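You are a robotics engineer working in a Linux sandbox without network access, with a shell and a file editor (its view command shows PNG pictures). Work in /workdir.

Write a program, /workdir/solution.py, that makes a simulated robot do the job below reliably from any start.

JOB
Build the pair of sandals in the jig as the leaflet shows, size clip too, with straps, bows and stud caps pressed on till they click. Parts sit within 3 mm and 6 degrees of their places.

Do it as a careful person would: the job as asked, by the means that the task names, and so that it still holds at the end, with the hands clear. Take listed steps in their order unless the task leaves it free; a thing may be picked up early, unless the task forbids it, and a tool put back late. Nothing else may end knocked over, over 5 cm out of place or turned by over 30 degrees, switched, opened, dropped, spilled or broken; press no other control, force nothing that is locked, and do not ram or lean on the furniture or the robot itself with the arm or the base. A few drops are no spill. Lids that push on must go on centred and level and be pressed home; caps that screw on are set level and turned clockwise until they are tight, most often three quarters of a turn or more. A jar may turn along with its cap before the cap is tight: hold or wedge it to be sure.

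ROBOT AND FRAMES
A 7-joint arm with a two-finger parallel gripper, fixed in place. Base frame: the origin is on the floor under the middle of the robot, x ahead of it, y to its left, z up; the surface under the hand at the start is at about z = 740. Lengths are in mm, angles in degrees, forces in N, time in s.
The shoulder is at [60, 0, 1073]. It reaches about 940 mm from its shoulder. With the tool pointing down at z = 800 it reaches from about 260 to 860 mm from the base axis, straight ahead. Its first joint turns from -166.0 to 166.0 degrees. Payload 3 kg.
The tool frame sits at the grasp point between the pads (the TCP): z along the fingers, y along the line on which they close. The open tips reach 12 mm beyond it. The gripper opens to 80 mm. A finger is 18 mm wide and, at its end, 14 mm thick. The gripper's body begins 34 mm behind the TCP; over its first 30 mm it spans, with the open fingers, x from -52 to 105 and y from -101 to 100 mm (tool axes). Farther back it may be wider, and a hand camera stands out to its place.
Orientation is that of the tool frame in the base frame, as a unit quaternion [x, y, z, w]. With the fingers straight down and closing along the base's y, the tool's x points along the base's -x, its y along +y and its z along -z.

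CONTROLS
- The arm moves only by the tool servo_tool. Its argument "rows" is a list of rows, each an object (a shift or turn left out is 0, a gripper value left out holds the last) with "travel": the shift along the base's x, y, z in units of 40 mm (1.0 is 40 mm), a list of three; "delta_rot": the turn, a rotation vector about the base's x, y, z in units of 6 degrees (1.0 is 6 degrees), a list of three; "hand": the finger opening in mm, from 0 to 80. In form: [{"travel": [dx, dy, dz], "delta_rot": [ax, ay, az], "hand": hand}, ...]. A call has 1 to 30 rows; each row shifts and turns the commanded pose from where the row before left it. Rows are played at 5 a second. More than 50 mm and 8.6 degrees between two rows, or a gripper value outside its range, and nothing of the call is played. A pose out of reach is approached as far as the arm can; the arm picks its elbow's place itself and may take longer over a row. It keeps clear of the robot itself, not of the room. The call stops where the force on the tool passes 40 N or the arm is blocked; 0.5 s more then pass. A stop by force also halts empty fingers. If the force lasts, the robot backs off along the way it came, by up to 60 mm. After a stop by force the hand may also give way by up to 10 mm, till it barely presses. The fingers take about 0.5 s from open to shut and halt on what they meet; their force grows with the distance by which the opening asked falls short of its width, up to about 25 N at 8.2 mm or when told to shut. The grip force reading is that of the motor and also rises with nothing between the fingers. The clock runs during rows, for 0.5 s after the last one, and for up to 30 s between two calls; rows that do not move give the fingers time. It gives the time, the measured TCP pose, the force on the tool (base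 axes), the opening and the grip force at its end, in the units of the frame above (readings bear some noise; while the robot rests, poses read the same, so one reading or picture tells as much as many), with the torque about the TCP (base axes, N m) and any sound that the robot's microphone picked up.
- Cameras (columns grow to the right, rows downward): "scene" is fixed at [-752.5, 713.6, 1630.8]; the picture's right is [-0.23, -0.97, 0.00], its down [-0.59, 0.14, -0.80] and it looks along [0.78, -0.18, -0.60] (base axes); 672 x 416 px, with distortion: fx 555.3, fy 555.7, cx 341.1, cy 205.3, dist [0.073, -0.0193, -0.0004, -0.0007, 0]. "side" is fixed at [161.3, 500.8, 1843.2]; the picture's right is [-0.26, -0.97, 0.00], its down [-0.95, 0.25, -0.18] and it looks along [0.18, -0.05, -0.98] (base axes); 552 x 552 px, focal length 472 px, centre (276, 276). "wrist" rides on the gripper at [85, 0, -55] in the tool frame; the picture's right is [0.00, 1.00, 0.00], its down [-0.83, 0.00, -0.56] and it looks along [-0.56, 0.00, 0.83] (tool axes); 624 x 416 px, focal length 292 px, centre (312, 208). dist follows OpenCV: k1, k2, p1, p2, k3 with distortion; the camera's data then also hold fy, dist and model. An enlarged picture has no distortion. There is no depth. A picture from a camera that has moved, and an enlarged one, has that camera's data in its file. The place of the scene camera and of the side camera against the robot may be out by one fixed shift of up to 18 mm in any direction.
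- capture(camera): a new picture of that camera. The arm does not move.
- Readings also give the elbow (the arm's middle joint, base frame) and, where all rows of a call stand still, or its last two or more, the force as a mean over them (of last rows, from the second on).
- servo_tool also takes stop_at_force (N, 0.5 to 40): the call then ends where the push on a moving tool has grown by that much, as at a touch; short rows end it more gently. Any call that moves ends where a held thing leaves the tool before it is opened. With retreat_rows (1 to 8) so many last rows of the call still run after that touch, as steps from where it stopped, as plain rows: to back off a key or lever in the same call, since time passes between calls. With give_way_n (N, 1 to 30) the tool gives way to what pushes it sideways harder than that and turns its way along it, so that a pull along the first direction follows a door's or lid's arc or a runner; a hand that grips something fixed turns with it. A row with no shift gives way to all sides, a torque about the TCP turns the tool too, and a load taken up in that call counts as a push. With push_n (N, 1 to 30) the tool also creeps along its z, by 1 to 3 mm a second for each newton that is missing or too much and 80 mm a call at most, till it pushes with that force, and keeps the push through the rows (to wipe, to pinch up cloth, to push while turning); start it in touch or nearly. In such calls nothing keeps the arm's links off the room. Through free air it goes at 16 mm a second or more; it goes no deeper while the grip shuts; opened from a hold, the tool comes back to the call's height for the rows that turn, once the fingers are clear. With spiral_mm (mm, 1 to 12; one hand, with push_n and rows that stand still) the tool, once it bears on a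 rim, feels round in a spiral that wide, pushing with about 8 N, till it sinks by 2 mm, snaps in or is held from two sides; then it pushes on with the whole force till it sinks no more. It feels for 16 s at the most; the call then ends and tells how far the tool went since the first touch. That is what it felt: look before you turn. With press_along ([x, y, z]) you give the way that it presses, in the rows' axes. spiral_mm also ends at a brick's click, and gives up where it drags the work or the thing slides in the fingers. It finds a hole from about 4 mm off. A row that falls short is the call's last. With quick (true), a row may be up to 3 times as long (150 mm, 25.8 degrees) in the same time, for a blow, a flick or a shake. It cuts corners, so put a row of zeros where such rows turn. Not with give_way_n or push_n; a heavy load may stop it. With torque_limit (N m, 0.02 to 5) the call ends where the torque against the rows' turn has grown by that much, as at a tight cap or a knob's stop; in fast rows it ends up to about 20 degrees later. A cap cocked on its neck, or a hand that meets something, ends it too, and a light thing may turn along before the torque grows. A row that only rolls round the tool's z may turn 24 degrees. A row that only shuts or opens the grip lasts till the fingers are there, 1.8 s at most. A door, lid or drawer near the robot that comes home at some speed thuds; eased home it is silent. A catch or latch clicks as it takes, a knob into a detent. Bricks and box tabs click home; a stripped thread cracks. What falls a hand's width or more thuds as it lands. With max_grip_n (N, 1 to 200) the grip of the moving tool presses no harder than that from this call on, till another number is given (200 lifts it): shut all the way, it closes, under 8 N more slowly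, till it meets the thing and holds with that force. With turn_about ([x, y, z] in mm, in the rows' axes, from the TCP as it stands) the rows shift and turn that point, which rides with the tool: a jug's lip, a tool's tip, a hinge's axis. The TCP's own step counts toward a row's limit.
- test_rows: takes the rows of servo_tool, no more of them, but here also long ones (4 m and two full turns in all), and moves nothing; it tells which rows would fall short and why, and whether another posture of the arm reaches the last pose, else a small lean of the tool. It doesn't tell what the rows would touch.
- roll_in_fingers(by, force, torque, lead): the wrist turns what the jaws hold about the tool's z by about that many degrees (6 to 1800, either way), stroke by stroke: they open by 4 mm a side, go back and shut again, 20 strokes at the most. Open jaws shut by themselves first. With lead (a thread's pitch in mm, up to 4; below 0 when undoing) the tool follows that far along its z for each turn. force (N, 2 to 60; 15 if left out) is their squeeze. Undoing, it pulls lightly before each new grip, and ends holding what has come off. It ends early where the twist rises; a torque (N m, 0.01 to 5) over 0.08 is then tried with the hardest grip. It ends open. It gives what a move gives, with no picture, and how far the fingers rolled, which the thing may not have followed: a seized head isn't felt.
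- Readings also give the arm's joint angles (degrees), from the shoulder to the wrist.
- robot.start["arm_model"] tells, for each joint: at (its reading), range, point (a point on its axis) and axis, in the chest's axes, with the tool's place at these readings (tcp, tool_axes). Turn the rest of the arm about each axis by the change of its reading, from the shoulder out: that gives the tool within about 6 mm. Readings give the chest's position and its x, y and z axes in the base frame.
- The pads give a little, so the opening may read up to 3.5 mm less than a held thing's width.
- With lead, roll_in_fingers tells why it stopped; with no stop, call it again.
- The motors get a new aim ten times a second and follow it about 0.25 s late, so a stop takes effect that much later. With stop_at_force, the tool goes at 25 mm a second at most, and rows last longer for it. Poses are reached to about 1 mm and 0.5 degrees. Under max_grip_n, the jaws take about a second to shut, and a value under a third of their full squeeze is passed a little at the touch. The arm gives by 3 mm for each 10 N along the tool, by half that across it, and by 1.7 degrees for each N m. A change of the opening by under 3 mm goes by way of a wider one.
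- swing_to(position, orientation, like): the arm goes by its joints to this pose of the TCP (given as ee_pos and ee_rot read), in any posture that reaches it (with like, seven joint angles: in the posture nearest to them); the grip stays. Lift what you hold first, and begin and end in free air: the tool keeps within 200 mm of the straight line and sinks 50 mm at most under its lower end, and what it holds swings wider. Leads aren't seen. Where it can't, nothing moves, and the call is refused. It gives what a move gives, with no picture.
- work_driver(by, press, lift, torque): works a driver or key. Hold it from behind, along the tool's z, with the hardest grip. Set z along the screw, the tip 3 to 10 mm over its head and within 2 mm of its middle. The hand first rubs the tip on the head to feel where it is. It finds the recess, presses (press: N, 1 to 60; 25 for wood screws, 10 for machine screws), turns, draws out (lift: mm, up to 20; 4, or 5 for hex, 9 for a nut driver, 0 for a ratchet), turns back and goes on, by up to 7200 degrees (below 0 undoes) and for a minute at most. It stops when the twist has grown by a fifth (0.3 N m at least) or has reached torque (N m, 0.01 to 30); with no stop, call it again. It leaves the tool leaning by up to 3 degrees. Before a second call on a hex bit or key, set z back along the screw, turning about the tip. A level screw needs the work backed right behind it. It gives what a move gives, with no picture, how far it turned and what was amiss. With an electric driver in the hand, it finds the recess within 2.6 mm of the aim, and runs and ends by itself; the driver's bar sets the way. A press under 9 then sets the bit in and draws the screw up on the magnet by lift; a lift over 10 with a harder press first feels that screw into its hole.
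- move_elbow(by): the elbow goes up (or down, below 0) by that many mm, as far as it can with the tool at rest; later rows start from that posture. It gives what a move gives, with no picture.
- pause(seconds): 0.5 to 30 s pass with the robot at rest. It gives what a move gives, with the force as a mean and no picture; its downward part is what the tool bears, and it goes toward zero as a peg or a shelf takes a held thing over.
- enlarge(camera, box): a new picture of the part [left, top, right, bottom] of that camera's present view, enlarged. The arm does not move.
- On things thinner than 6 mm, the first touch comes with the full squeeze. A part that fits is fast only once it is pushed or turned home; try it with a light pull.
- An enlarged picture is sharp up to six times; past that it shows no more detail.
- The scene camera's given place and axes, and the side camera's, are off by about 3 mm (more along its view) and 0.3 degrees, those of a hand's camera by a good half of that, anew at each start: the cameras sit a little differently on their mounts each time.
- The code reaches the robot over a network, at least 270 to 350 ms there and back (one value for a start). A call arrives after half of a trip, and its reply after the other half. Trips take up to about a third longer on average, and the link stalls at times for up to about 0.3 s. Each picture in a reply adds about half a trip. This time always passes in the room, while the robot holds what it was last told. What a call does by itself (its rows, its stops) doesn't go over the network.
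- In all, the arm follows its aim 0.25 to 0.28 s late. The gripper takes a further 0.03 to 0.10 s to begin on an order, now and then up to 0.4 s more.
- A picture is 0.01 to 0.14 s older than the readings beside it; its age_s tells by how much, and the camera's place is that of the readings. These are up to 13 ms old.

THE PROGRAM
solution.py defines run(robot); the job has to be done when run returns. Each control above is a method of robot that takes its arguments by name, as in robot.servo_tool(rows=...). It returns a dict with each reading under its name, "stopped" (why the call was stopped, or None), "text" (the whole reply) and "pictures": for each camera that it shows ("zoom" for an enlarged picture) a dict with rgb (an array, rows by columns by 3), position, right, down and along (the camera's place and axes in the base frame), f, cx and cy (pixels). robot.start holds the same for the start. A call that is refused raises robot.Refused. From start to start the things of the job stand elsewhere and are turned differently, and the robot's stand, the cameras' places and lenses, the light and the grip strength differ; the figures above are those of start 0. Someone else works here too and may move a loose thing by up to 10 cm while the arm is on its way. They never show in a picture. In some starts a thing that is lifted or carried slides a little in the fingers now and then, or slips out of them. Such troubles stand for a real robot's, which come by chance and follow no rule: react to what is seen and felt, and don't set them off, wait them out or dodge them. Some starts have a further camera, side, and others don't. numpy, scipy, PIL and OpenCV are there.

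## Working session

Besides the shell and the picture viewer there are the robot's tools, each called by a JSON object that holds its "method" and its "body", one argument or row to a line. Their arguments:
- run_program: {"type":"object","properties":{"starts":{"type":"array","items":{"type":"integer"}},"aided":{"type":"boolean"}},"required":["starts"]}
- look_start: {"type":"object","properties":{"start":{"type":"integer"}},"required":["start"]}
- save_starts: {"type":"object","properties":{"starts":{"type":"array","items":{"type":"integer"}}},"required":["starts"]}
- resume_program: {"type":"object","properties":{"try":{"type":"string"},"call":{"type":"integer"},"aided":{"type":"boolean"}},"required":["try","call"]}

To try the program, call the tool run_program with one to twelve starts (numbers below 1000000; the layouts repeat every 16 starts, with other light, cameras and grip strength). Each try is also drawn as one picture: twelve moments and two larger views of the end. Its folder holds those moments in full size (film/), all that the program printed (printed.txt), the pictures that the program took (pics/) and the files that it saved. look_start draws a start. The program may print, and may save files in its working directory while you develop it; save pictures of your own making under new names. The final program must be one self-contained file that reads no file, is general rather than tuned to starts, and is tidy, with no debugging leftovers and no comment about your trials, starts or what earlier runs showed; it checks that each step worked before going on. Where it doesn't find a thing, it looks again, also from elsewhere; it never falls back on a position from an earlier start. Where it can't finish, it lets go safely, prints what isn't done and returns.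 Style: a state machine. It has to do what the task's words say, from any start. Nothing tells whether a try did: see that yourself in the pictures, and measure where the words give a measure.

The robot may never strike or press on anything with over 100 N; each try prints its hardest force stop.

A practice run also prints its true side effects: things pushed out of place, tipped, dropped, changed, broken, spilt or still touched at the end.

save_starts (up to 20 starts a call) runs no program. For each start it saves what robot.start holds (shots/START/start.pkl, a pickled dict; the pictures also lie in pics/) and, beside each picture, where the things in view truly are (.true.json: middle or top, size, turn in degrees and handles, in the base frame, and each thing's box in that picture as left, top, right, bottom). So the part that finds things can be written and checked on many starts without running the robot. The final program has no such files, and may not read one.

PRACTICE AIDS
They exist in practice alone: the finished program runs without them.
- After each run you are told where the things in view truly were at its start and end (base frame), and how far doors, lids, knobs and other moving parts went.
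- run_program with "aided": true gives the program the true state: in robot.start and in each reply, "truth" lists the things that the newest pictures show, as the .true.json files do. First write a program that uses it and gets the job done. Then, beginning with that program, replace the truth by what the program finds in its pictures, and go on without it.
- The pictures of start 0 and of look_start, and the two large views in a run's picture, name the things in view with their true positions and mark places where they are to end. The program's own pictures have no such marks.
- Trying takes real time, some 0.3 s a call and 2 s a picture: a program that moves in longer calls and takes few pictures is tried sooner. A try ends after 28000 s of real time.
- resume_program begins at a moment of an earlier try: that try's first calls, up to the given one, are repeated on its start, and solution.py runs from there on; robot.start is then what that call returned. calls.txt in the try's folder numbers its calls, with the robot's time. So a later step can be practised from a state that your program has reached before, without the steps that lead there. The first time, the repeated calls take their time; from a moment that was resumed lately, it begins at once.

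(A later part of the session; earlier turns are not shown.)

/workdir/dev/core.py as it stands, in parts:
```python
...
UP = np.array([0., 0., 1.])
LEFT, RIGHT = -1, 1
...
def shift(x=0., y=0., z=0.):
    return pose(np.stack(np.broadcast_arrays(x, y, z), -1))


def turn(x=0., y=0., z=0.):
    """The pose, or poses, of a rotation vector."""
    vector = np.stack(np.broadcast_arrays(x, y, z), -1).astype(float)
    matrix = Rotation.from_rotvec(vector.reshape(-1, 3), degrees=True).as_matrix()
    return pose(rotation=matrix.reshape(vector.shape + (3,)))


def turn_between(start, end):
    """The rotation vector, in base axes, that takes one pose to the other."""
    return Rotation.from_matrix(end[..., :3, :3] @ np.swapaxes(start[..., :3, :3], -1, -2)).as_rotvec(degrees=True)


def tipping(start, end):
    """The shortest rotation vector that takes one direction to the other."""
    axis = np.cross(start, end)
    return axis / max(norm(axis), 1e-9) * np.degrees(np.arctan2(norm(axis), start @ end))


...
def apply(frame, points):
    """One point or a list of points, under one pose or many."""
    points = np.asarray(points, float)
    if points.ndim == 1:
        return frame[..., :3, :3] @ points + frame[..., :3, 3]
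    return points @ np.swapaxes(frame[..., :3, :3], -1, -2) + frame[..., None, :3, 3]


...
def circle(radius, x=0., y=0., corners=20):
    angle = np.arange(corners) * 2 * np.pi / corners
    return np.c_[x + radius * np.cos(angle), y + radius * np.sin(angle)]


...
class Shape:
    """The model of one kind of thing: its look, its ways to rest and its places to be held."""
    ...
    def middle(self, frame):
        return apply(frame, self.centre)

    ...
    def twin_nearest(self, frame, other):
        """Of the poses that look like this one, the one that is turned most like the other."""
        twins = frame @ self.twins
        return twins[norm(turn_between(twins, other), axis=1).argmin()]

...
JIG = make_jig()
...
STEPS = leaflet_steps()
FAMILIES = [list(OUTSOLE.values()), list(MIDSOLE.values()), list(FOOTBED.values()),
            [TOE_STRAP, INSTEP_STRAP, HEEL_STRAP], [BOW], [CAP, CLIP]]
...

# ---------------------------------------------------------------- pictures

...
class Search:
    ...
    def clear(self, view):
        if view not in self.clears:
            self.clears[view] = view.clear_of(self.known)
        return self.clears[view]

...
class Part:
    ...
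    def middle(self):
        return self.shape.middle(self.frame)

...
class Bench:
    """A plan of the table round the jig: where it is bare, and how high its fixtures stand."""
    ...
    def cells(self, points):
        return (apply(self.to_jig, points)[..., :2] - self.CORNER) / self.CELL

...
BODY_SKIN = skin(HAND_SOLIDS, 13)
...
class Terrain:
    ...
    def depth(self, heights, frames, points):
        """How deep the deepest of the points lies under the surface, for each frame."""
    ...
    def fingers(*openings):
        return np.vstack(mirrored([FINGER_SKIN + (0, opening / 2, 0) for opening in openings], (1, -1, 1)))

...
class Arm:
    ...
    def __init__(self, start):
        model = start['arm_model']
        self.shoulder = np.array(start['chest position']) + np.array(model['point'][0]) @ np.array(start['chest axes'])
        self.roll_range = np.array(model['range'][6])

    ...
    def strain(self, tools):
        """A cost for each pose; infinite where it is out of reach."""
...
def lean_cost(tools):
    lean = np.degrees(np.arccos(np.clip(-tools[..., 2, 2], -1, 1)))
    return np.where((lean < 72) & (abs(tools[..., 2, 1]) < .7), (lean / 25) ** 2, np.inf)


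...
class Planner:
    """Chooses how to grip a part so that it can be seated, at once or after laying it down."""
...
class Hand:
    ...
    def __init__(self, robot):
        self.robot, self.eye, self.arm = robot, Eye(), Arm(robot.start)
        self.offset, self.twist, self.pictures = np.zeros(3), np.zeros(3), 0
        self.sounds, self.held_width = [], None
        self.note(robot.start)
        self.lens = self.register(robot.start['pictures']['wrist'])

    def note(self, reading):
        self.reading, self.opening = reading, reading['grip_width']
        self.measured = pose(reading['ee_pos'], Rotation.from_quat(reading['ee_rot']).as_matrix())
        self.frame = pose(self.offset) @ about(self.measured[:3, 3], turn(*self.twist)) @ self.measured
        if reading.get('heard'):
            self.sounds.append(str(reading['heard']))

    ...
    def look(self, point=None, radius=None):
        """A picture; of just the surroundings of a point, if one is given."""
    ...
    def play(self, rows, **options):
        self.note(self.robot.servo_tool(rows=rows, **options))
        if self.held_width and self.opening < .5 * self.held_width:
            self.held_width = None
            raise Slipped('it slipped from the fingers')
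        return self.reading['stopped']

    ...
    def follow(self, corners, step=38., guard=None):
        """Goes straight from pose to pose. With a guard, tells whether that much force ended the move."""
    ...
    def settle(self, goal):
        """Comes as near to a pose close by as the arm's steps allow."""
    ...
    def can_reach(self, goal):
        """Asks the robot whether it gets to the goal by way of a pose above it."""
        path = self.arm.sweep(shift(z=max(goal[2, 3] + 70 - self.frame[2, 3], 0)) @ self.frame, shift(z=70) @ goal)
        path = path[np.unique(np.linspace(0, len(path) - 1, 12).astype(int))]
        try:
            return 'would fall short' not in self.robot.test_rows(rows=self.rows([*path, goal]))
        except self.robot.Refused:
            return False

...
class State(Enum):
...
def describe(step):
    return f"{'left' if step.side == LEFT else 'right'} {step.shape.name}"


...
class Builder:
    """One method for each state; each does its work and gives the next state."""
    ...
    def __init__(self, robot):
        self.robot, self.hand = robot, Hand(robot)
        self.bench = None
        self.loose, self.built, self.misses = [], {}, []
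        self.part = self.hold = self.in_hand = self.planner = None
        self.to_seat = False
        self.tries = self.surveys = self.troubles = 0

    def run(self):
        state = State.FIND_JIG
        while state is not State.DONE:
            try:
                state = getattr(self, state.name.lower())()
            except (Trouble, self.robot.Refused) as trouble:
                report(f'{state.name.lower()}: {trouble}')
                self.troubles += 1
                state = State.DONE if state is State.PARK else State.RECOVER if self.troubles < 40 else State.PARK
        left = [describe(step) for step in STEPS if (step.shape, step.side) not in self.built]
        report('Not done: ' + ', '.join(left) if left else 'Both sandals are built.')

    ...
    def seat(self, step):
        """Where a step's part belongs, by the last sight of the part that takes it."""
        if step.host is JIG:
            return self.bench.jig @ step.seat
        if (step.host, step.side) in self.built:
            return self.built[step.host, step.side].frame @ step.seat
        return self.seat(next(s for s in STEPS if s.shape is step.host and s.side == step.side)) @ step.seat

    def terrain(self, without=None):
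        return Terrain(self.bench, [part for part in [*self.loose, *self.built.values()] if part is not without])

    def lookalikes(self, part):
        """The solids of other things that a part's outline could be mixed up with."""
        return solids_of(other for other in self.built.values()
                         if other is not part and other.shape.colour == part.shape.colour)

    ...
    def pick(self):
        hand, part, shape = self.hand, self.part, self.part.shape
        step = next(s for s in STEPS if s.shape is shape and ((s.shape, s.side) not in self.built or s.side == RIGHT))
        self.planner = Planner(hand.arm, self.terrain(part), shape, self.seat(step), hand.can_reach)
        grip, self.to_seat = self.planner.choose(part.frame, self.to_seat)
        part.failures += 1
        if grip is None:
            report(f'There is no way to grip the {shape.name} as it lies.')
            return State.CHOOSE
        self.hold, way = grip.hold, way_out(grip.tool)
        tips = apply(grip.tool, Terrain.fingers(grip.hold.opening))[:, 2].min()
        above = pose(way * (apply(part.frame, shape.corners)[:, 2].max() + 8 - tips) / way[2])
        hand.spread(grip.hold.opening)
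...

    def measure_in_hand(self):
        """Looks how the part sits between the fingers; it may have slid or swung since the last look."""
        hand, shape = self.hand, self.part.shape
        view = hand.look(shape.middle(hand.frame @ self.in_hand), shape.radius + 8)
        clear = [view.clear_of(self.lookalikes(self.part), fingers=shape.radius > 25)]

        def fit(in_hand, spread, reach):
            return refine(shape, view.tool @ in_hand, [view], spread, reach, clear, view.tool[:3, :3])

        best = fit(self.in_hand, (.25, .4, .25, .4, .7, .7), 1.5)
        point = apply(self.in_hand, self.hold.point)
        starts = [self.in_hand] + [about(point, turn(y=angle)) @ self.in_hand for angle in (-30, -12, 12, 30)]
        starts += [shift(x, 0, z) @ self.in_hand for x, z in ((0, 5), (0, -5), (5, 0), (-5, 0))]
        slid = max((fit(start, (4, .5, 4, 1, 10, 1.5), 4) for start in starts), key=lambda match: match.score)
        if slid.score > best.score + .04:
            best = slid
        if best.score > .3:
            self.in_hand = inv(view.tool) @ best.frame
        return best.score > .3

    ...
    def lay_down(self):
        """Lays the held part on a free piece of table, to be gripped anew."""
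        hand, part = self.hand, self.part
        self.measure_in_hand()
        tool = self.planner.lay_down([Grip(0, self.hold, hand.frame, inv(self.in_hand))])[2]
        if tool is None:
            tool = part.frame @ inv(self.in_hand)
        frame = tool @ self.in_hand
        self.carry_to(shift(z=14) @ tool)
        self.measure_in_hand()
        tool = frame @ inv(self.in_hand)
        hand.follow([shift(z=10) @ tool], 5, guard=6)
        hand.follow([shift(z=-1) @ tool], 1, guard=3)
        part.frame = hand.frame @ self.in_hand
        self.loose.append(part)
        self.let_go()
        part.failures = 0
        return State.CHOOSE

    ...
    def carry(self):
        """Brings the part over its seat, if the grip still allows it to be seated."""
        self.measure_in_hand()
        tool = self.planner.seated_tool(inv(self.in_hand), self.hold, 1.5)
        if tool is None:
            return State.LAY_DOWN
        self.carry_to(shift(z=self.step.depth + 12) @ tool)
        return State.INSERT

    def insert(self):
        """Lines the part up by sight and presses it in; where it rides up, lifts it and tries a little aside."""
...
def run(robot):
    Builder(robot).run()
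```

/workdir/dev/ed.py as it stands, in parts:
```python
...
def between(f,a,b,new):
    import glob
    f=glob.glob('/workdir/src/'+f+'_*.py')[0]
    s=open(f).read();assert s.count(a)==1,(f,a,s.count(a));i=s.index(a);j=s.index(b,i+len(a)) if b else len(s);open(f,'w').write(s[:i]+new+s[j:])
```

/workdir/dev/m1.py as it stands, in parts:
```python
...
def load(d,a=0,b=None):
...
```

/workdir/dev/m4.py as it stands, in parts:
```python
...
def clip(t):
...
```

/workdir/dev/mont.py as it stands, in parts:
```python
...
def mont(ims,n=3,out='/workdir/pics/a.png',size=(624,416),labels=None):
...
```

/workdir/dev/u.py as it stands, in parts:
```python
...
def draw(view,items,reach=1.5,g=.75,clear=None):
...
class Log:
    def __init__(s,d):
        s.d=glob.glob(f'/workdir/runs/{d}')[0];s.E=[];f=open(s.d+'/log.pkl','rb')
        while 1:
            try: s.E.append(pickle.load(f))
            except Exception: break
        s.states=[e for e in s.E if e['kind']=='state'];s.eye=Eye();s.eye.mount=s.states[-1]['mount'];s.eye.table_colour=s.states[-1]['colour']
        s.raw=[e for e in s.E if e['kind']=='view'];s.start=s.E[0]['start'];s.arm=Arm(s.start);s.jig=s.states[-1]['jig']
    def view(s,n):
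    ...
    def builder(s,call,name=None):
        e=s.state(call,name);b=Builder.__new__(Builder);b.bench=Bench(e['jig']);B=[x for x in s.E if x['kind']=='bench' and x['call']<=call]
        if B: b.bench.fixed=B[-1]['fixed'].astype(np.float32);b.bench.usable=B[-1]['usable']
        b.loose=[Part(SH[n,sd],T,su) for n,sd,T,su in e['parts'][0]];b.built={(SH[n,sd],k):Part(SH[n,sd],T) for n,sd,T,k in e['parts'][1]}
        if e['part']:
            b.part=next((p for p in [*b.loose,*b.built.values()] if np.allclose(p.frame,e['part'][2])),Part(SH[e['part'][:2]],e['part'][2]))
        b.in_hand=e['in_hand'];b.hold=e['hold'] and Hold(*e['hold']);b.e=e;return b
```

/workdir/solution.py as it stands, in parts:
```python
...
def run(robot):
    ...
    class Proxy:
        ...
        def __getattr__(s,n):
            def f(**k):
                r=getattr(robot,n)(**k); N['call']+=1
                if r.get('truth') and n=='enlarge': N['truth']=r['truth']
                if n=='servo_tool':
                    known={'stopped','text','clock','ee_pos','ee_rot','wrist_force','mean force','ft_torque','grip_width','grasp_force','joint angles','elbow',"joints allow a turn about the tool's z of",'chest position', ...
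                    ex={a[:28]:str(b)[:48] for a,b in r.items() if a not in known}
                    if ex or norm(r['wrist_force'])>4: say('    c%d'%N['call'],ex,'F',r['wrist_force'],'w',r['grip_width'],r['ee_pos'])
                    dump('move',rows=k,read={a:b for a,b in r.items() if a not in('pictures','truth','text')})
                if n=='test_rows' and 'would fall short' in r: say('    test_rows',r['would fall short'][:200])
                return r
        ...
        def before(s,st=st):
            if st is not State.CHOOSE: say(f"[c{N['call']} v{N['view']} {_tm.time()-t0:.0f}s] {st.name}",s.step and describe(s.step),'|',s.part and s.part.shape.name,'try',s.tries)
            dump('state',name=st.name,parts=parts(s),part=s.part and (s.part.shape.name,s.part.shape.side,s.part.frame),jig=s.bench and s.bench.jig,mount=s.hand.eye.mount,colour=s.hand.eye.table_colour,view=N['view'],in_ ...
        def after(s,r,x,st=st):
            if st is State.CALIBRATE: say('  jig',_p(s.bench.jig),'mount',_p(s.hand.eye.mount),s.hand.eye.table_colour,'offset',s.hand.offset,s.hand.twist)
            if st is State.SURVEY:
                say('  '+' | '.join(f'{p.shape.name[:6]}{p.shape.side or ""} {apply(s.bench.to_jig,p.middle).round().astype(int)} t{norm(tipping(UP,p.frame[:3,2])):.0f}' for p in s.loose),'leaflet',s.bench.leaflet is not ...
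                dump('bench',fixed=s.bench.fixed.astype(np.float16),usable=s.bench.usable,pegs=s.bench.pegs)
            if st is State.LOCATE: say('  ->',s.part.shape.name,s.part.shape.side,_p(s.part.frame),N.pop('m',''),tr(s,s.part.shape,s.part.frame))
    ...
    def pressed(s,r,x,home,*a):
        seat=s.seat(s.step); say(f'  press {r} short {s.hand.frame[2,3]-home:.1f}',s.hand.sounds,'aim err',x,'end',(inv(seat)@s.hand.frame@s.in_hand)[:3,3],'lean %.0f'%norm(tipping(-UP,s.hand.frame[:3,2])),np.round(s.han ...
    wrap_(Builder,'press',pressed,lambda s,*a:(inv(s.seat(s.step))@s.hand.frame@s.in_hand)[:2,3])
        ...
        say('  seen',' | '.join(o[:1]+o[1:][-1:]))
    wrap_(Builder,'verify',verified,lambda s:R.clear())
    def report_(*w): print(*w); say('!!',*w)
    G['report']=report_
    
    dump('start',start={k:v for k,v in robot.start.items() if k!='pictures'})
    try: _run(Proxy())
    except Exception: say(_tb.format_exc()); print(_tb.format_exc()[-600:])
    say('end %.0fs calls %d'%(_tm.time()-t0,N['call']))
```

```bash
cd /workdir && cat > src/z_debug.py <<'E'


# ======== debug wrapper (development only)
import pickle as _pk, time as _tm, traceback as _tb, os as _os
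np.set_printoptions(suppress=True,precision=2,linewidth=200)
def _f(v,n=1): return ','.join(f'{x:.{n}f}'.replace('-0.0','0').replace('0.','.') if abs(x)<1 else f'{x:.{n}f}' for x in np.ravel(v))
def _ypr(T):
    import warnings
    with warnings.catch_warnings():
        warnings.simplefilter('ignore'); return Rotation.from_matrix(T[:3,:3]).as_euler('ZXY',degrees=True)
def _p(T): return f'{_f(T[:3,3])}/{_f(_ypr(T))}'
def _d(T): return f'{_f(T[:3,3])}/{_f(turn_between(np.eye(4),T))}'
def _nm(sh): return sh.name[:4]+{-1:'L',1:'R',None:''}[sh.side]
_SH=[JIG]+[s for f in FAMILIES for s in f]
class _P(_pk.Pickler):
    def persistent_id(s,o):
        if isinstance(o,Shape): return ('shape',_SH.index(o))
        if isinstance(o,Bench): return ('bench',0)
        if isinstance(o,(Terrain,Planner)) or type(o).__name__=='Proxy': return ('none',0)
        if isinstance(o,np.ndarray) and o.size>5000: return ('none',0)
        if isinstance(o,type) and globals().get(o.__name__) is o and o.__module__==Shape.__module__: return ('class',o.__name__)
def _freeze(b):
    import io; f=io.BytesIO(); r=b.hand.reading; b.hand.reading=None
    try: _P(f).dump(b)
    finally: b.hand.reading=r
    return f.getvalue()
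def _thaw(E,k):
    import io
    e=E[k]; bench=None
    if e['jig'] is not None:
        bench=Bench(e['jig']); B=[x for x in E[:k] if x['kind']=='bench']
        if B: bench.__dict__.update({a:(v.astype(np.float32) if getattr(v,'dtype',0)==np.float16 else v) for a,v in B[-1].items() if a not in('kind','call')})
    class U(_pk.Unpickler):
        def persistent_load(s,p): return _SH[p[1]] if p[0]=='shape' else bench if p[0]=='bench' else globals()[p[1]] if p[0]=='class' else None
    return U(io.BytesIO(e['frozen'])).load()
def _load(d):
    E=[]; f=open(d+'/log.pkl','rb')
    while 1:
        try: E.append(_pk.load(f))
        except Exception: return E
RESUME=EXPERIMENT=None
def run(robot):
    global RESUME,EXPERIMENT
    cv2.setNumThreads(1)
    out=open('out.txt','w'); log=open('log.pkl','wb'); t0=_tm.time(); G=globals(); N=dict(call=0,view=0,truth=robot.start.get('truth'))
    def say(*a): print(*a,file=out); out.flush()
    G['say']=say
    def dump(kind,**k): _pk.dump(dict(kind=kind,call=N['call'],**k),log); log.flush()
    class Proxy:
        start=robot.start; Refused=robot.Refused
        def __getattr__(s,n):
            def f(**k):
                r=getattr(robot,n)(**k); N['call']+=1
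                if r.get('truth') and n=='enlarge': N['truth']=r['truth']
                if n=='servo_tool':
                    known={'stopped','text','clock','ee_pos','ee_rot','wrist_force','mean force','ft_torque','grip_width','grasp_force','joint angles','elbow',"joints allow a turn about the tool's z of",'chest position','chest axes','truth','pictures'}
                    ex={a[:28]:str(b)[:110] for a,b in r.items() if a not in known and 'changed by as much' not in str(b) and b!='snap'}
                    if ex or norm(r['wrist_force'])>14: say('    c%d'%N['call'],ex,'F',_f(r['wrist_force']),'w',r['grip_width'])
                    dump('move',rows=k,read={a:b for a,b in r.items() if a not in('pictures','truth','text')})
                if n=='test_rows' and 'would fall short' in r: say('    test_rows',r['would fall short'][:120])
                return r
            return f
    def wrap_(cls,name,after=None,before=None):
        f=getattr(cls,name)
        def g(s,*a,**k):
            x=before(s,*a,**k) if before else None
            r=f(s,*a,**k)
            if after: after(s,r,x,*a,**k)
            return r
        setattr(cls,name,g)
    def tr(b,shape,T):
        if not N['truth']: return ''
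        c=shape.middle(T)-b.hand.offset; t=min(N['truth'],key=lambda t:norm(t['centre']-c)+1000*(shape.name not in t['name'])); d=t['centre']-c
        return f"TRUTH d={_f(d)} yaw {t['yaw']} tilt {t['tilt']}" if norm(d)>2.2 or abs(t['tilt']-norm(tipping(UP,T[:3,2])))>4 else ''
    for st in State:
        if st is State.DONE: continue
        def before(s,st=st):
            if st is not State.CHOOSE: say(f"[c{N['call']} v{N['view']}] {st.name}",*([s.step and describe(s.step),'|',s.part and s.part.shape.name,'try',s.tries,f'{_tm.time()-t0:.0f}s'] if st is State.LOCATE else []))
            dump('state',name=st.name,frozen=_freeze(s),jig=s.bench and s.bench.jig,mount=s.hand.eye.mount,colour=s.hand.eye.table_colour,view=N['view'],offset=s.hand.offset); R.clear(); N.pop('m',0)
        def after(s,r,x,st=st):
            if st is State.CALIBRATE: say('  jig',_p(s.bench.jig),'mount',_p(s.hand.eye.mount),s.hand.eye.table_colour)
            if st is State.SURVEY:
                say('  '+' '.join(f'{_nm(p.shape)}({_f(apply(s.bench.to_jig,p.middle),0)})'+(f't{norm(tipping(UP,p.frame[:3,2])):.0f}' if p.frame[2,2]<.98 else '') for p in s.loose),'NO LEAFLET'*(s.bench.leaflet is None))
                dump('bench',**{a:(v.astype(np.float16) if getattr(v,'dtype',0)==np.float32 else v) for a,v in s.bench.__dict__.items() if a not in 'xy'})
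            if st is State.LOCATE: say('  ->',_nm(s.part.shape),_p(s.bench.to_jig@s.part.frame),N.pop('m',''),tr(s,s.part.shape,s.part.frame))
        wrap_(Builder,st.name.lower(),after,before)
    def seen(s,v,x,pic):
        dump('view',n=N['view'],pic={k:(cv2.imencode('.png',a)[1] if k=='rgb' else a) for k,a in pic.items()},opening=s.opening,truth=N['truth']); N['view']+=1
    wrap_(Hand,'register',seen)
    wrap_(Search,'match',lambda s,r,x,sh,*a:N.__setitem__('m',(N.get('m','') if len(s.views)<6 else '')+(f' {_nm(sh)}:{r.score:.2f}' if len(s.views)<6 else '')))
    def chosen(s,r,x,*a):
        g=r[0]; say('  grip',g and (f'cost {g.cost:.0f} spin {g.hold.spin} pad {_f(apply(inv(g.grasp),g.hold.point)[::2],0)} lean {norm(tipping(-UP,g.tool[:3,2])):.0f} strain {s.arm.strain(g.tool):.0f}'),'' if r[1] else 'VIA','%.0fs'%(_tm.time()-x))
    wrap_(Planner,'choose',chosen,lambda *a:_tm.time())
    _ref=G['refine']; R=[]
    def refine_(*a,**k):
        m=_ref(*a,**k); R.append(m); del R[:-30]; return m
    G['refine']=refine_
    def inh(s,r,x,*a):
        sh=s.part.shape; d,t=sh.middle(s.in_hand)-sh.middle(x),turn_between(x,s.in_hand); q=tr(s,sh,s.hand.frame@s.in_hand); best=max([m.score for m in R]+[0])
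        if not r or q or best<.5 or norm(d)>1.2 or norm(t)>2.5: say(f"  v{N['view']-1} in hand {r} {R[0].score:.2f}/{best:.2f} moved {_f(d)}/{_f(t)} w",s.hand.opening,q)
        dump('inhand',view=N['view']-1,before=x,after=s.in_hand,shape=_SH.index(sh),score=best)
    wrap_(Builder,'measure_in_hand',inh,lambda s,*a:(R.clear(),s.in_hand)[1])
    def off(s): T=s.hand.frame@s.in_hand; return _d(inv(s.part.shape.twin_nearest(s.seat(s.step),T))@T)
    G['off']=off
    def pressed(s,r,x,*a): say(f'  press {r}',*s.hand.sounds,'aim',x,'end',off(s))
    wrap_(Builder,'press',pressed,lambda s,*a:off(s))
    def verified(s,r,x):
        o=[]
        for m in R:
            st=min((t for t in STEPS if t.shape is m.shape),key=lambda t:norm(s.seat(t)[:3,3]-m.frame[:3,3])); o.append(f'{_nm(m.shape)} {m.score:.2f} {_d(inv(s.seat(st))@m.frame)}')
        say('  seen',' | '.join(o[:1]+o[1:][-1:]))
    wrap_(Builder,'verify',verified)
    def report_(*w):
        say('!!',*w)
        if 'Not done' in w[0] or 'built' in w[0]: print(*w)
    G['report']=report_
    #EXTRA
    try:
        if RESUME:
            E=_load('/workdir/runs/'+RESUME[0]); k=[k for k,e in enumerate(E) if e['kind']=='state' and e['call']==RESUME[1]][RESUME[2] if len(RESUME)>2 else -1]
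            dump('start',start=E[0]['start']); N['call']=RESUME[1]
            for x in [x for x in E[:k] if x['kind']=='bench'][-1:]: dump(**{a:v for a,v in x.items() if a!='call'})
            v=next(e for e in E if e['kind']=='view'); Proxy.start={**E[0]['start'],'pictures':{'wrist':{**v['pic'],'rgb':cv2.imdecode(v['pic']['rgb'],1)}}}
            b=Builder(Proxy()); old=_thaw(E,k); fresh=b.hand; fresh.__dict__.update({a:v for a,v in old.hand.__dict__.items() if a not in('robot','arm')})
            b.__dict__.update({a:v for a,v in old.__dict__.items() if a not in('robot','hand')}); T=fresh.frame; fresh.note(robot.start); fresh.frame=T
            EXPERIMENT(b,robot) if EXPERIMENT else b.run(State[E[k]['name']])
        else:
            dump('start',start={k:v for k,v in robot.start.items() if k!='pictures'})
            Builder(Proxy()).run(State.FIND_JIG)
    except Exception: say(_tb.format_exc()); print(_tb.format_exc()[-600:])
    say('end %.0fs calls %d'%(_tm.time()-t0,N['call']))
E
cat > /tmp/e.py <<'E'
import sys;sys.path.insert(0,'dev');from ed import *
sub('e','''    def run(self):
        state = State.FIND_JIG
''','''    def run(self, state):
''')
sub('e','Builder(robot).run()','Builder(robot).run(State.FIND_JIG)')
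sub('e','self.part = self.hold = self.in_hand = self.planner = None','self.part = self.hold = self.in_hand = None')
sub('e','''        step = next(s for s in STEPS if s.shape is shape and ((s.shape, s.side) not in self.built or s.side == RIGHT))
        self.planner = Planner(hand.arm, self.terrain(part), shape, self.seat(step), hand.can_reach)
        grip, self.to_seat = self.planner.choose''','''        grip, self.to_seat = self.planner().choose''')
sub('e','self.planner.lay_down','self.planner().lay_down')
sub('e','self.planner.seated_tool','self.planner().seated_tool')
sub('e','''    def lookalikes(self''','''    def planner(self):
        shape = self.part.shape
        step = min((step for step in STEPS if step.shape is shape), key=lambda step: (shape, step.side) in self.built)
        return Planner(self.hand.arm, self.terrain(self.part), shape, self.seat(step), self.hand.can_reach)

    def lookalikes(self''')
E
python3 /tmp/e.py
cat > build.py <<'E'
import glob,sys,textwrap,os
core=''.join(open(f).read() for f in sorted(glob.glob('/workdir/src/[a-y]_*.py'))).rstrip()+'\n'
dbg=open('/workdir/src/z_debug.py').read()
open('/workdir/dev/core.py','w').write(core+dbg+'\n__all__=[k for k in globals() if not k.startswith("__")]\n')
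if 'final' in sys.argv: open('/workdir/solution.py','w').write(core)
elif 'debug' in sys.argv:
    ex='\n'.join(open(a).read() if os.path.exists(a) else a for a in sys.argv[2:])
    open('/workdir/solution.py','w').write(core+dbg.replace('    #EXTRA',textwrap.indent(ex,'    ')))
E
cat > dev/x1.py <<'E'
def ins(b):
    hand,step=b.hand,b.step
    if step.shape.name!='midsole': return _ins(b)
    return State.DONE
_ins=Builder.insert
def ins2(b):
    if b.step.shape.name=='midsole':
        dump('state',name='INSERT',frozen=_freeze(b),jig=b.bench.jig,mount=b.hand.eye.mount,colour=b.hand.eye.table_colour,view=N['view'],offset=b.hand.offset); say('stop at',N['call']); return State.DONE
    return _ins(b)
Builder.insert=ins2
E
python3 build.py debug dev/x1.py
```

```text
(no output)
```

{"method": "run_program", "body": {
  "starts": [1],
  "aided": true
}}

```text
start 1: the program ran to its end; ended at 261 s after 147 calls; force stops 0; side effects: sandal cork l is still touched; picture: runs/012_start1/film.png
truly, at the start (base frame, mm): rubber outsole middle [630.0, 85.0, 772.0], turned -41.0 degrees; cork midsole middle [339.0, 379.0, 766.0], turned -39.0 degrees; pink footbed middle [766.0, -33.0, 762.0], turned -41.0 degrees; rubber outsole middle [409.0, 323.0, 772.0], turned -39.0 degrees; cork midsole middle [698.0, 27.0, 766.0], turned -41.0 degrees; pink footbed middle [269.0, 435.0, 762.0], turned -39.0 degrees; size clip middle [658.0, 365.0, 747.0], turned -45.0 degrees; heel strap middle [527.0, 507.0, 748.0], turned -78.0 degrees; instep strap middle [448.0, 486.0, 774.0], turned -45.0 degrees; toe strap middle [611.0, 460.0, 762.0], turned 146.0 degrees; pink bow middle [455.0, 168.0, 745.0], turned -120.0 degrees; gold stud cap middle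 [262.0, 305.0, 746.0], turned -100.0 degrees; heel strap middle [728.0, 258.0, 750.0], turned -172.0 degrees; instep strap middle [808.0, 125.0, 774.0], turned -45.0 degrees; toe strap middle [893.0, 190.0, 762.0], turned 23.0 degrees; pink bow middle [663.0, -90.0, 745.0], turned 107.0 degrees
truly, at the end (base frame, mm): rubber outsole middle [546.0, 289.0, 764.0], turned -46.0 degrees; cork midsole middle [546.0, 287.0, 793.0], turned -46.0 degrees; pink footbed middle [766.0, -33.0, 762.0], turned -41.0 degrees; rubber outsole middle [613.0, 221.0, 764.0], turned -44.0 degrees; cork midsole middle [698.0, 27.0, 766.0], turned -41.0 degrees; pink footbed middle [269.0, 435.0, 762.0], turned -39.0 degrees; size clip middle [658.0, 365.0, 747.0], turned -45.0 degrees; heel strap middle [527.0, 507.0, 748.0], turned -78.0 degrees; instep strap middle [448.0, 486.0, 774.0], turned -45.0 degrees; toe strap middle [611.0, 460.0, 762.0], turned 146.0 degrees; pink bow middle [455.0, 168.0, 745.0], turned -120.0 degrees; gold stud cap middle [262.0, 305.0, 746.0], turned -100.0 degrees; heel strap middle [480.0, 593.0, 748.0], turned 140.0 degrees; instep strap middle [808.0, 125.0, 774.0], turned -45.0 degrees; toe strap middle [893.0, 190.0, 762.0], turned 23.0 degrees; pink bow middle [663.0, -90.0, 745.0], turned 107.0 degrees
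Not done: left midsole, right midsole, left footbed, right footbed, left toe strap, right toe strap, left instep strap, right instep strap, left heel strap, right heel strap, left bow, right bow, left stud cap, right stud cap, left size clip
```

```bash
cd /workdir && cat runs/012_start1/out.txt
```

```text
[c0 v1] FIND_JIG
[c3 v2] CALIBRATE
  jig 581.2,254.7,740.1/-45.1,.0,-.1 mount -.7,1.5,-.3/.1,.0,-.1 [203. 182. 144.]
[c19 v10] SURVEY
  outsL(155,-84,30) outsR(-168,-73,31) midsR(245,-77,25) midsR(-258,-83,26) footR(-348,-93,22) footL(335,-71,22) toe (267,175,22) heel(102,107,9)t51 toe (-123,167,22) inst(303,422,25)t82 inst(-257,69,35) inst(253,70,33) bow(303,-184,4)t180 bow(-27,-150,6) stud(-22,135,8)t90 stud(-260,-189,5)t90 stud(-122,-204,5)t90 
[c35 v18] LOCATE left outsole | heel strap try 1 39s
  -> heel 124.9,88.8,4.8/-117.7,49.5,-12.4  toe :0.22 inst:0.17 heel:0.66 
[c41 v21] PICK
  grip cost 1 spin 90 pad -0,4 lean 8 strain 1 VIA 1s
[c54 v22] LAY_DOWN
[c65 v24] LOCATE left outsole | outsole try 2 69s
  -> outsL 155.1,-81.1,18.8/4.1,0,.1  outsL:0.86 outsR:0.55 
[c72 v27] PICK
  grip cost 6 spin 90 pad 0,10 lean 0 strain 0  0s
[c83 v28] CARRY
[c86 v29] INSERT
  press True aim .1,-.3,6.9/.2,.4,-.1 end -.8,.0,-.7/.2,.0,.1
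[c92 v30] VERIFY
  seen outsL 0.84 -.3,.3,-.7/.1,-.2,-.5
[c97 v32] LOCATE right outsole | outsole try 1 95s
  -> outsR -168.9,-70.0,19.8/6.4,0,.3  outsL:0.54 outsR:0.82 
[c103 v35] PICK
  grip cost 6 spin 90 pad -1,11 lean 5 strain 0  0s
[c113 v36] CARRY
[c116 v37] INSERT
  press True aim -.6,-.3,6.5/-.2,.3,.1 end -.8,.0,-1.4/-.2,.0,-.1
[c124 v38] VERIFY
  seen outsR 0.84 -.5,.4,-.6/.0,0,.4
[c129 v40] LOCATE left midsole | midsole try 1 125s
  -> midsL -258.6,-80.3,20.3/6.5,0,.0  midsL:0.82 midsR:0.73 
[c135 v43] PICK
  grip cost 2 spin 90 pad -0,5 lean 5 strain 0  1s
[c144 v44] CARRY
stop at 147
!! Not done: left midsole, right midsole, left footbed, right footbed, left toe strap, right toe strap, left instep strap, right instep strap, left heel strap, right heel strap, left bow, right bow, left stud cap, right stud cap, left size clip
end 145s calls 147
```

```bash
cd /workdir && cat > dev/x1.py <<'E'
RESUME=('012_start1',147)
def EXPERIMENT(b,robot):
    hand,step=b.hand,b.step
    b.measure_in_hand(); seat=b.seat(step)
    def cam(): hand.look(hand.frame[:3,3],5); return hand.frame
    T0=cam()
    for k,(row,opt) in enumerate([({'travel':[0,0,-1/40]},{}),({'travel':[0,0,1/40]},{}),({'travel':[0,0,-1/40]},{'stop_at_force':7}),({'travel':[0,0,1/40]},{'stop_at_force':7})]*2+[({'travel':[.1/40,0,0]},{})]*3+[({'travel':[.6/40,0,0]},{}),({'travel':[-.4/40,0,0]},{}),({'delta_rot':[0,0,.1/6]},{}),({'delta_rot':[0,0,.3/6]},{})]):
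        hand.play([row]*5+[hand.STILL],**opt); T=cam(); say(row,opt,_f(T[:3,3]-T0[:3,3],2),_f(turn_between(T0,T),2))
    def tru():
        hand.look(); return ' '.join(f"{_f(t['centre'],0)} {t['yaw']}" for t in N['truth'] if 'outsole' in t['name'] and norm(t['centre']-seat[:3,3])<30)
    for dx,dy,dz in ((0,0,0),(1.5,0,0),(0,1.5,0),(0,0,1),(-1,-1,-.7)):
        b.measure_in_hand(); tool=seat@shift(dx,dy)@turn(z=dz)@inv(b.in_hand); hand.settle(shift(z=step.depth+3)@tool); a=off(b); t=hand.reading['clock']
        hand.play([hand.STILL]*3,push_n=8,spiral_mm=3,press_along=[0,0,-1])
        say((dx,dy,dz),a,'->',off(b),'%.1fs'%(hand.reading['clock']-t),hand.reading['wrist_force'],tru()); b.measure_in_hand(); say('   ',off(b))
        hand.follow([shift(z=tool[2,3]+step.depth+8-hand.frame[2,3])@hand.frame],3,guard=14)
E
python3 build.py debug dev/x1.py
```

```text
(no output)
```

{"method": "resume_program", "body": {
  "try": "012_start1",
  "call": 147,
  "aided": true
}}

```text
start 1: the program ran to its end; ended at 370 s after 63 calls; force stops 0; side effects: sandal cork l is still touched; picture: runs/013_start1/film.png
truly, at the start (base frame, mm): rubber outsole middle [630.0, 85.0, 772.0], turned -41.0 degrees; cork midsole middle [339.0, 379.0, 766.0], turned -39.0 degrees; pink footbed middle [766.0, -33.0, 762.0], turned -41.0 degrees; rubber outsole middle [409.0, 323.0, 772.0], turned -39.0 degrees; cork midsole middle [698.0, 27.0, 766.0], turned -41.0 degrees; pink footbed middle [269.0, 435.0, 762.0], turned -39.0 degrees; size clip middle [658.0, 365.0, 747.0], turned -45.0 degrees; heel strap middle [527.0, 507.0, 748.0], turned -78.0 degrees; instep strap middle [448.0, 486.0, 774.0], turned -45.0 degrees; toe strap middle [611.0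, 460.0, 762.0], turned 146.0 degrees; pink bow middle [455.0, 168.0, 745.0], turned -120.0 degrees; gold stud cap middle [262.0, 305.0, 746.0], turned -100.0 degrees; heel strap middle [728.0, 258.0, 750.0], turned -172.0 degrees; instep strap middle [808.0, 125.0, 774.0], turned -45.0 degrees; toe strap middle [893.0, 190.0, 762.0], turned 23.0 degrees; pink bow middle [663.0, -90.0, 745.0], turned 107.0 degrees
truly, at the end (base frame, mm): rubber outsole middle [545.0, 289.0, 764.0], turned -45.0 degrees; cork midsole middle [546.0, 289.0, 788.0], turned -45.0 degrees; pink footbed middle [766.0, -33.0, 762.0], turned -41.0 degrees; rubber outsole middle [613.0, 221.0, 764.0], turned -44.0 degrees; cork midsole middle [698.0, 27.0, 766.0], turned -41.0 degrees; pink footbed middle [269.0, 435.0, 762.0], turned -39.0 degrees; size clip middle [658.0, 365.0, 747.0], turned -45.0 degrees; heel strap middle [527.0, 507.0, 748.0], turned -78.0 degrees; instep strap middle [448.0, 486.0, 774.0], turned -45.0 degrees; toe strap middle [611.0, 460.0, 762.0], turned 146.0 degrees; pink bow middle [455.0, 168.0, 745.0], turned -120.0 degrees; gold stud cap middle [262.0, 305.0, 746.0], turned -100.0 degrees; heel strap middle [480.0, 593.0, 748.0], turned 140.0 degrees; instep strap middle [808.0, 125.0, 774.0], turned -45.0 degrees; toe strap middle [893.0, 190.0, 762.0], turned 23.0 degrees; pink bow middle [663.0, -90.0, 745.0], turned 107.0 degrees
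```

```bash
cd /workdir && cat runs/013*/out.txt
```

```text
{'travel': [0, 0, -0.025]} {} -.70,.77,-5.72 02,.01,01
{'travel': [0, 0, 0.025]} {} -.70,.97,-.11 01,.00,01
{'travel': [0, 0, -0.025]} {'stop_at_force': 7} -.61,.78,-5.01 01,.00,00
{'travel': [0, 0, 0.025]} {'stop_at_force': 7} -.80,.68,.48 01,.01,01
{'travel': [0, 0, -0.025]} {} -.61,1.16,-5.04 02,.02,02
{'travel': [0, 0, 0.025]} {} -1.41,1.19,-.31 .00,.02,01
{'travel': [0, 0, -0.025]} {'stop_at_force': 7} -.99,.85,-4.73 02,.01,02
{'travel': [0, 0, 0.025]} {'stop_at_force': 7} -.81,.99,-.41 .01,.02,02
{'travel': [0.0025, 0, 0]} {} .20,.99,.49 01,.00,01
{'travel': [0.0025, 0, 0]} {} .10,.89,.18 00,.01,01
{'travel': [0.0025, 0, 0]} {} 1.01,.69,.00 01,01,.00
{'travel': [0.015, 0, 0]} {} 4.39,1.20,.90 00,.00,.01
{'travel': [-0.01, 0, 0]} {} 1.39,.89,.98 00,.02,01
{'delta_rot': [0, 0, 0.016666666666666666]} {} 2.09,.66,.45 02,.03,.49
{'delta_rot': [0, 0, 0.049999999999999996]} {} 2.10,.65,.27 03,.00,2.01
    c182 {'the tool went since the firs': '[-1.2, 0.0, 0.2]'} F -1.9,2.1,8.0 w 49.4
(0, 0, 0) .4,-.1,19.5/-.1,.0,.3 -> -.7,-.4,1.1/-.1,.2,.7 18.6s [-1.9, 2.1, 8.0] 546,289,764 -45.0
    -.7,-.1,1.0/.1,0,.2
    c188 {'the tool went since the firs': '[-2.0, 1.8, -16.2]', 'stopped in row 3': 'it sank and bears again, or is held from two sides; the commanded pose is now the measured one'} F .0,-.8,.9 w 49.4
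(1.5, 0, 0) 1.5,.0,19.6/.1,0,.1 -> -1.4,.1,1.0/-.3,-.2,.3 5.9s [0.0, -0.8, 0.9] 545,289,764 -45.0
    -1.3,-.1,1.0/-.1,-.4,.2
    c195 {'the tool went since the firs': '[-2.0, -1.4, -16.0]', 'stopped in row 3': 'it sank and bears again, or is held from two sides; the commanded pose is now the measured one'} F -.1,.2,.1 w 49.4
(0, 1.5, 0) -.2,1.7,19.6/.2,-.1,-.3 -> -.3,-1.1,1.1/.0,-.4,-.3 5.3s [-0.1, 0.2, 0.1] 546,289,764 -46.0
    -.3,-.9,1.1/0,-.4,-.3
    c201 {'the tool went since the firs': '[-1.4, 1.1, -16.1]', 'stopped in row 3': 'it sank and bears again, or is held from two sides; the commanded pose is now the measured one'} F .5,.0,-.1 w 49.4
(0, 0, 1) -.1,.0,19.0/0,.2,1.1 -> -1.2,-.1,1.4/.7,-.5,.3 6.1s [0.5, 0.0, -0.1] 545,289,764 -45.0
    -1.4,-.1,1.1/.0,-.4,.3
    c207 {'the tool went since the firs': '[0.2, 0.0, -15.3]', 'stopped in row 3': 'it sank and bears again, or is held from two sides; the commanded pose is now the measured one'} F -.5,-.3,.7 w 49.4
(-1, -1, -0.7) -1.1,-.9,19.8/-.1,.3,-.6 -> -1.1,-.4,1.0/-.1,-.4,.8 3.6s [-0.5, -0.3, 0.7] 546,289,764 -45.0
    -1.3,-.4,1.2/-.1,-.3,.9
end 140s calls 210
```

```bash
cd /workdir && cat > /tmp/e.py <<'E'
import sys;sys.path.insert(0,'dev');from ed import *
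between('z',"def _f(v","def _ypr",'''def _f(v,n=1): return ','.join('%g'%(round(float(x),n)+0.) for x in np.ravel(v))
''')
s=open('dev/u.py').read()
s=s.replace('''        e=s.state(call,name);b=Builder''','''        e=s.state(call,name)
        if 'frozen' in e:
            b=_thaw(s.E,[k for k,x in enumerate(s.E) if x is e][0]);b.e=e;b.hand.can_reach=lambda T:True;return b
        b=Builder''')
s+='''
def hmap(T,box=None,pts=()):
    im=cv2.applyColorMap(np.clip(T.exact*2.2,0,255).astype(np.uint8),cv2.COLORMAP_JET);im[T.bench.usable==0]//=2
    for p in pts: cv2.circle(im,tuple(T.bench.cells(p).astype(int).tolist()),8,(255,255,255))
    return im[::-1].copy()
'''
open('dev/u.py','w').write(s)
E
python3 /tmp/e.py; python3 build.py; cat > /tmp/t.py <<'E'
import sys;sys.path.insert(0,'/workdir/dev')
from u import *
L=Log('011_start0');b=L.builder(504,'PICK');p=b.part;T=b.terrain(p);st=b.step
P=Planner(L.arm,T,p.shape,b.seat(st),lambda T:True);print(len(P.seating[0]))
tools=p.frame@P.grasps;s=L.arm.strain(tools);l=lean_cost(tools);ok=np.isfinite(s+l)&(P.numbers==0)
for t,a in zip(tools[ok],s[ok]): print(_f(b.bench.to_jig[:3,:3]@t[:3,2],2),_f(a),_f(T.depth(T.tight,t[None],T.fingers(55,62))),_f(T.depth(T.roomy,t[None],BODY_SKIN)),end=' | ')
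print(apply(b.bench.to_jig,L.arm.shoulder),_p(b.bench.to_jig@p.frame))
mont([hmap(b.terrain()),draw(L.view(138),[(p.shape,p.frame)]),draw(L.view(134),[(p.shape,p.frame)])])
E
python3 /tmp/t.py
```

```text
46Traceback (most recent call last):
  File "/tmp/t.py", line 6, in <module>
    for t,a in zip(tools[ok],s[ok]): print(_f(b.bench.to_jig[:3,:3]@t[:3,2],2),_f(a),_f(T.depth(T.tight,t[None],T.fingers(55,62))),_f(T.depth(T.roomy,t[None],BODY_SKIN)),end=' | ')
                                           ^^
NameError: name '_f' is not defined
```

View /workdir/pics/a.png

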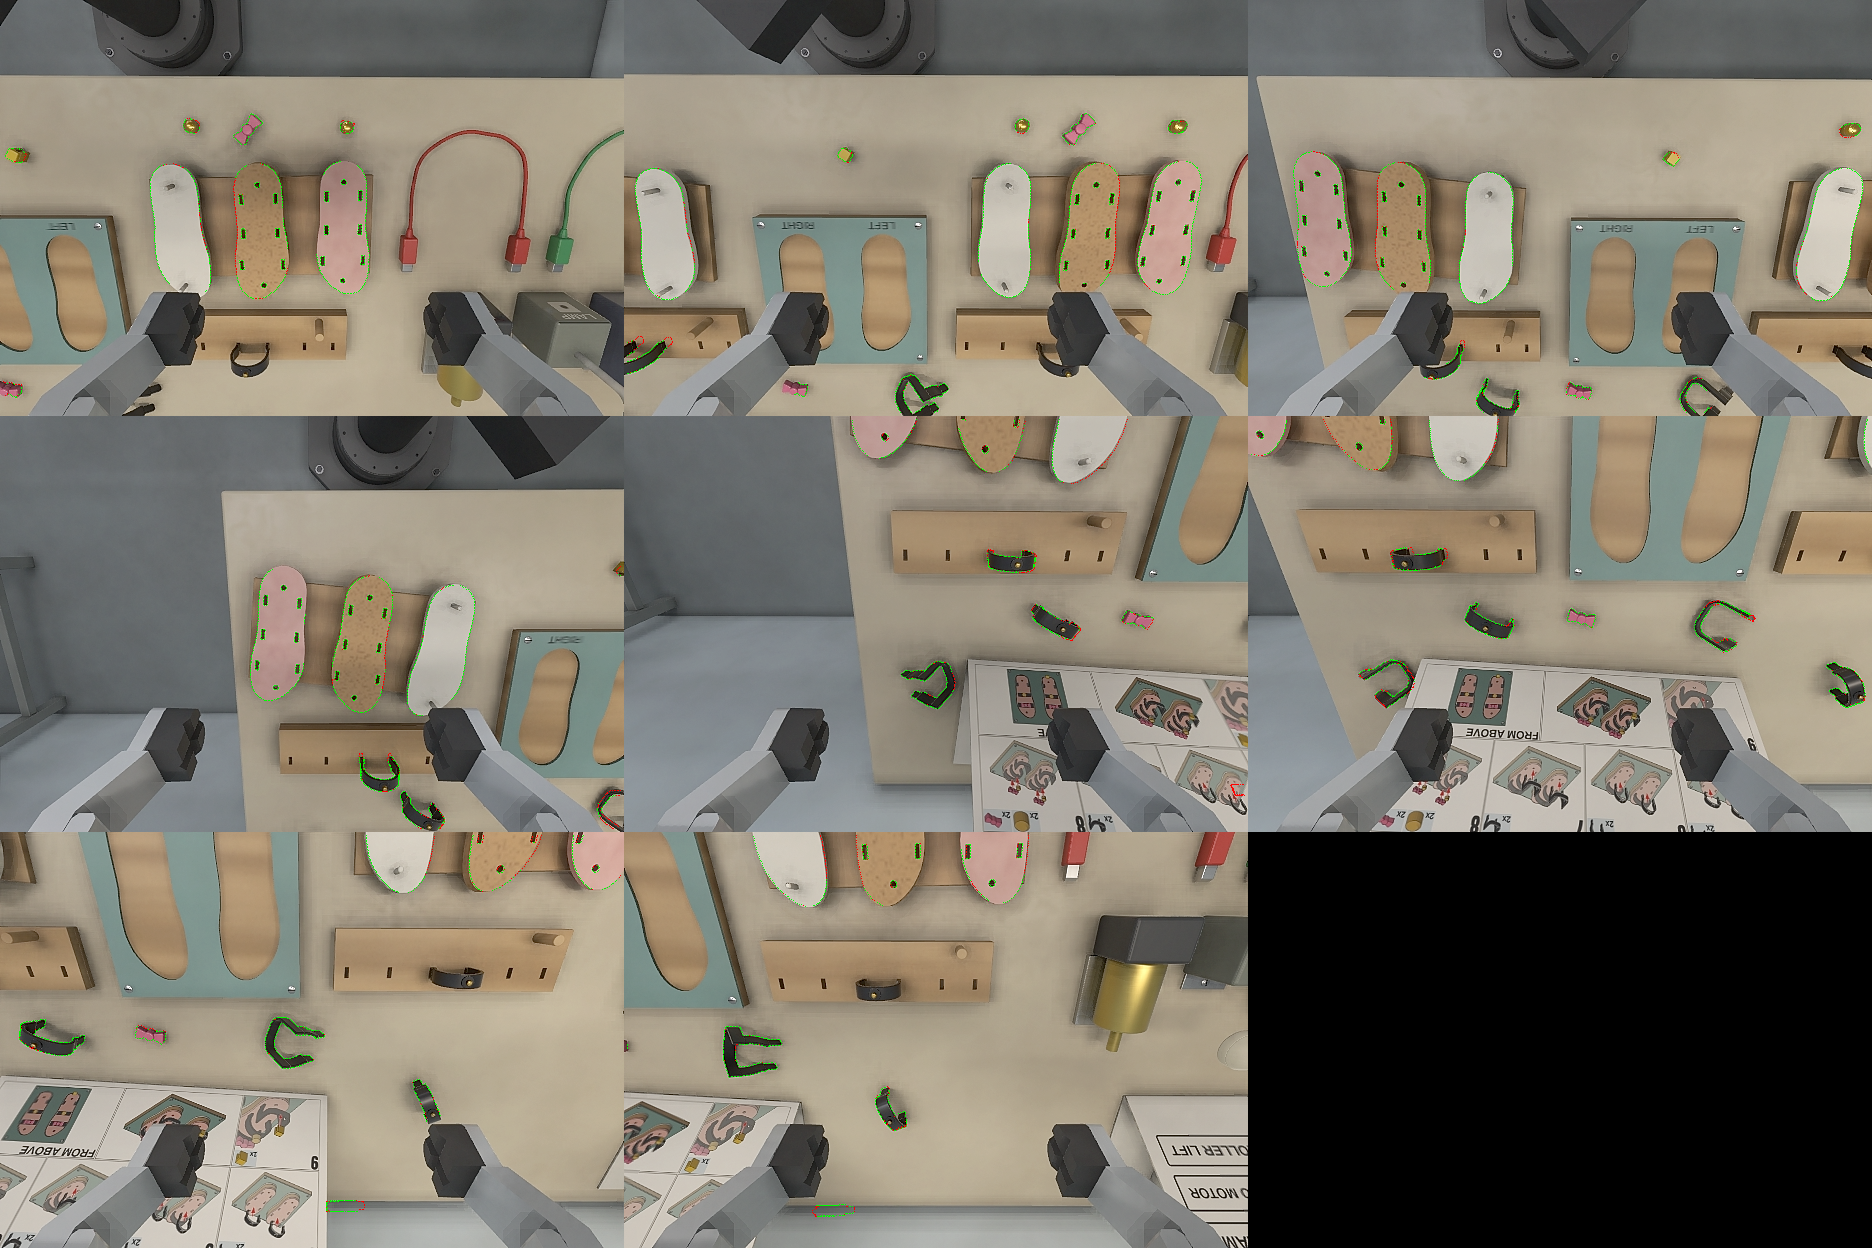

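```bash
cd /workdir && echo '__all__=[k for k in globals() if not k.startswith("__")]' >> dev/u.py; rm pics/a.png; python3 /tmp/t.py
```

```text
46
0.53,0.19,-0.83 5.1 124.5 219.8 | 0.46,0.17,-0.87 3 121.8 217.1 | 0.38,0.14,-0.91 1.6 120.7 214.6 | 0.31,0.11,-0.95 0.9 118.8 216.2 | 0.23,0.08,-0.97 0.7 117.2 213.8 | 0.15,0.05,-0.99 0.6 14.9 211.5 | 0.07,0.03,-1 0.5 14.6 209.4 | -0.02,0,-1 0.5 14.4 207.9 | -0.1,-0.03,-0.99 0.5 14.6 208.3 | -0.18,-0.06,-0.98 1.2 15.6 206.9 | -0.26,-0.09,-0.96 3.2 16.1 207 | -0.34,-0.12,-0.93 6.6 16.6 207.3 | -0.34,-0.12,-0.93 7.3 16.6 203.2 | -0.26,-0.09,-0.96 3.9 16.1 203.8 | -0.18,-0.06,-0.98 1.8 15.6 204.7 | -0.1,-0.03,-0.99 1.1 15 206 | -0.02,0,-1 1 14.4 207.5 | 0.07,0.03,-1 1 14.5 209.4 | 0.15,0.05,-0.99 1 14.7 211.5 | 0.23,0.08,-0.97 1 118.5 213.8 | 0.31,0.11,-0.95 1 120.3 216.2 | 0.38,0.14,-0.91 1.1 121.9 214.3 | 0.46,0.17,-0.87 1.3 122.1 217.1 | 0.53,0.19,-0.83 1.4 124.4 219.8 | 0.59,0.21,-0.78 1.6 126.5 218.4 | 0.65,0.24,-0.72 1.8 131.4 221.7 | 0.71,0.26,-0.66 2.1 133.4 225.3 | 0.76,0.27,-0.59 2.3 135.4 229 | 0.81,0.29,-0.51 2.4 137.5 232.5 | 0.85,0.3,-0.44 2.6 139.6 236.2 | 0.88,0.32,-0.36 2.8 141.8 240.2 | [ 161.59 -497.61  333.54] 366.5,244.4,1.5/-70.4,49.1,0.2
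```

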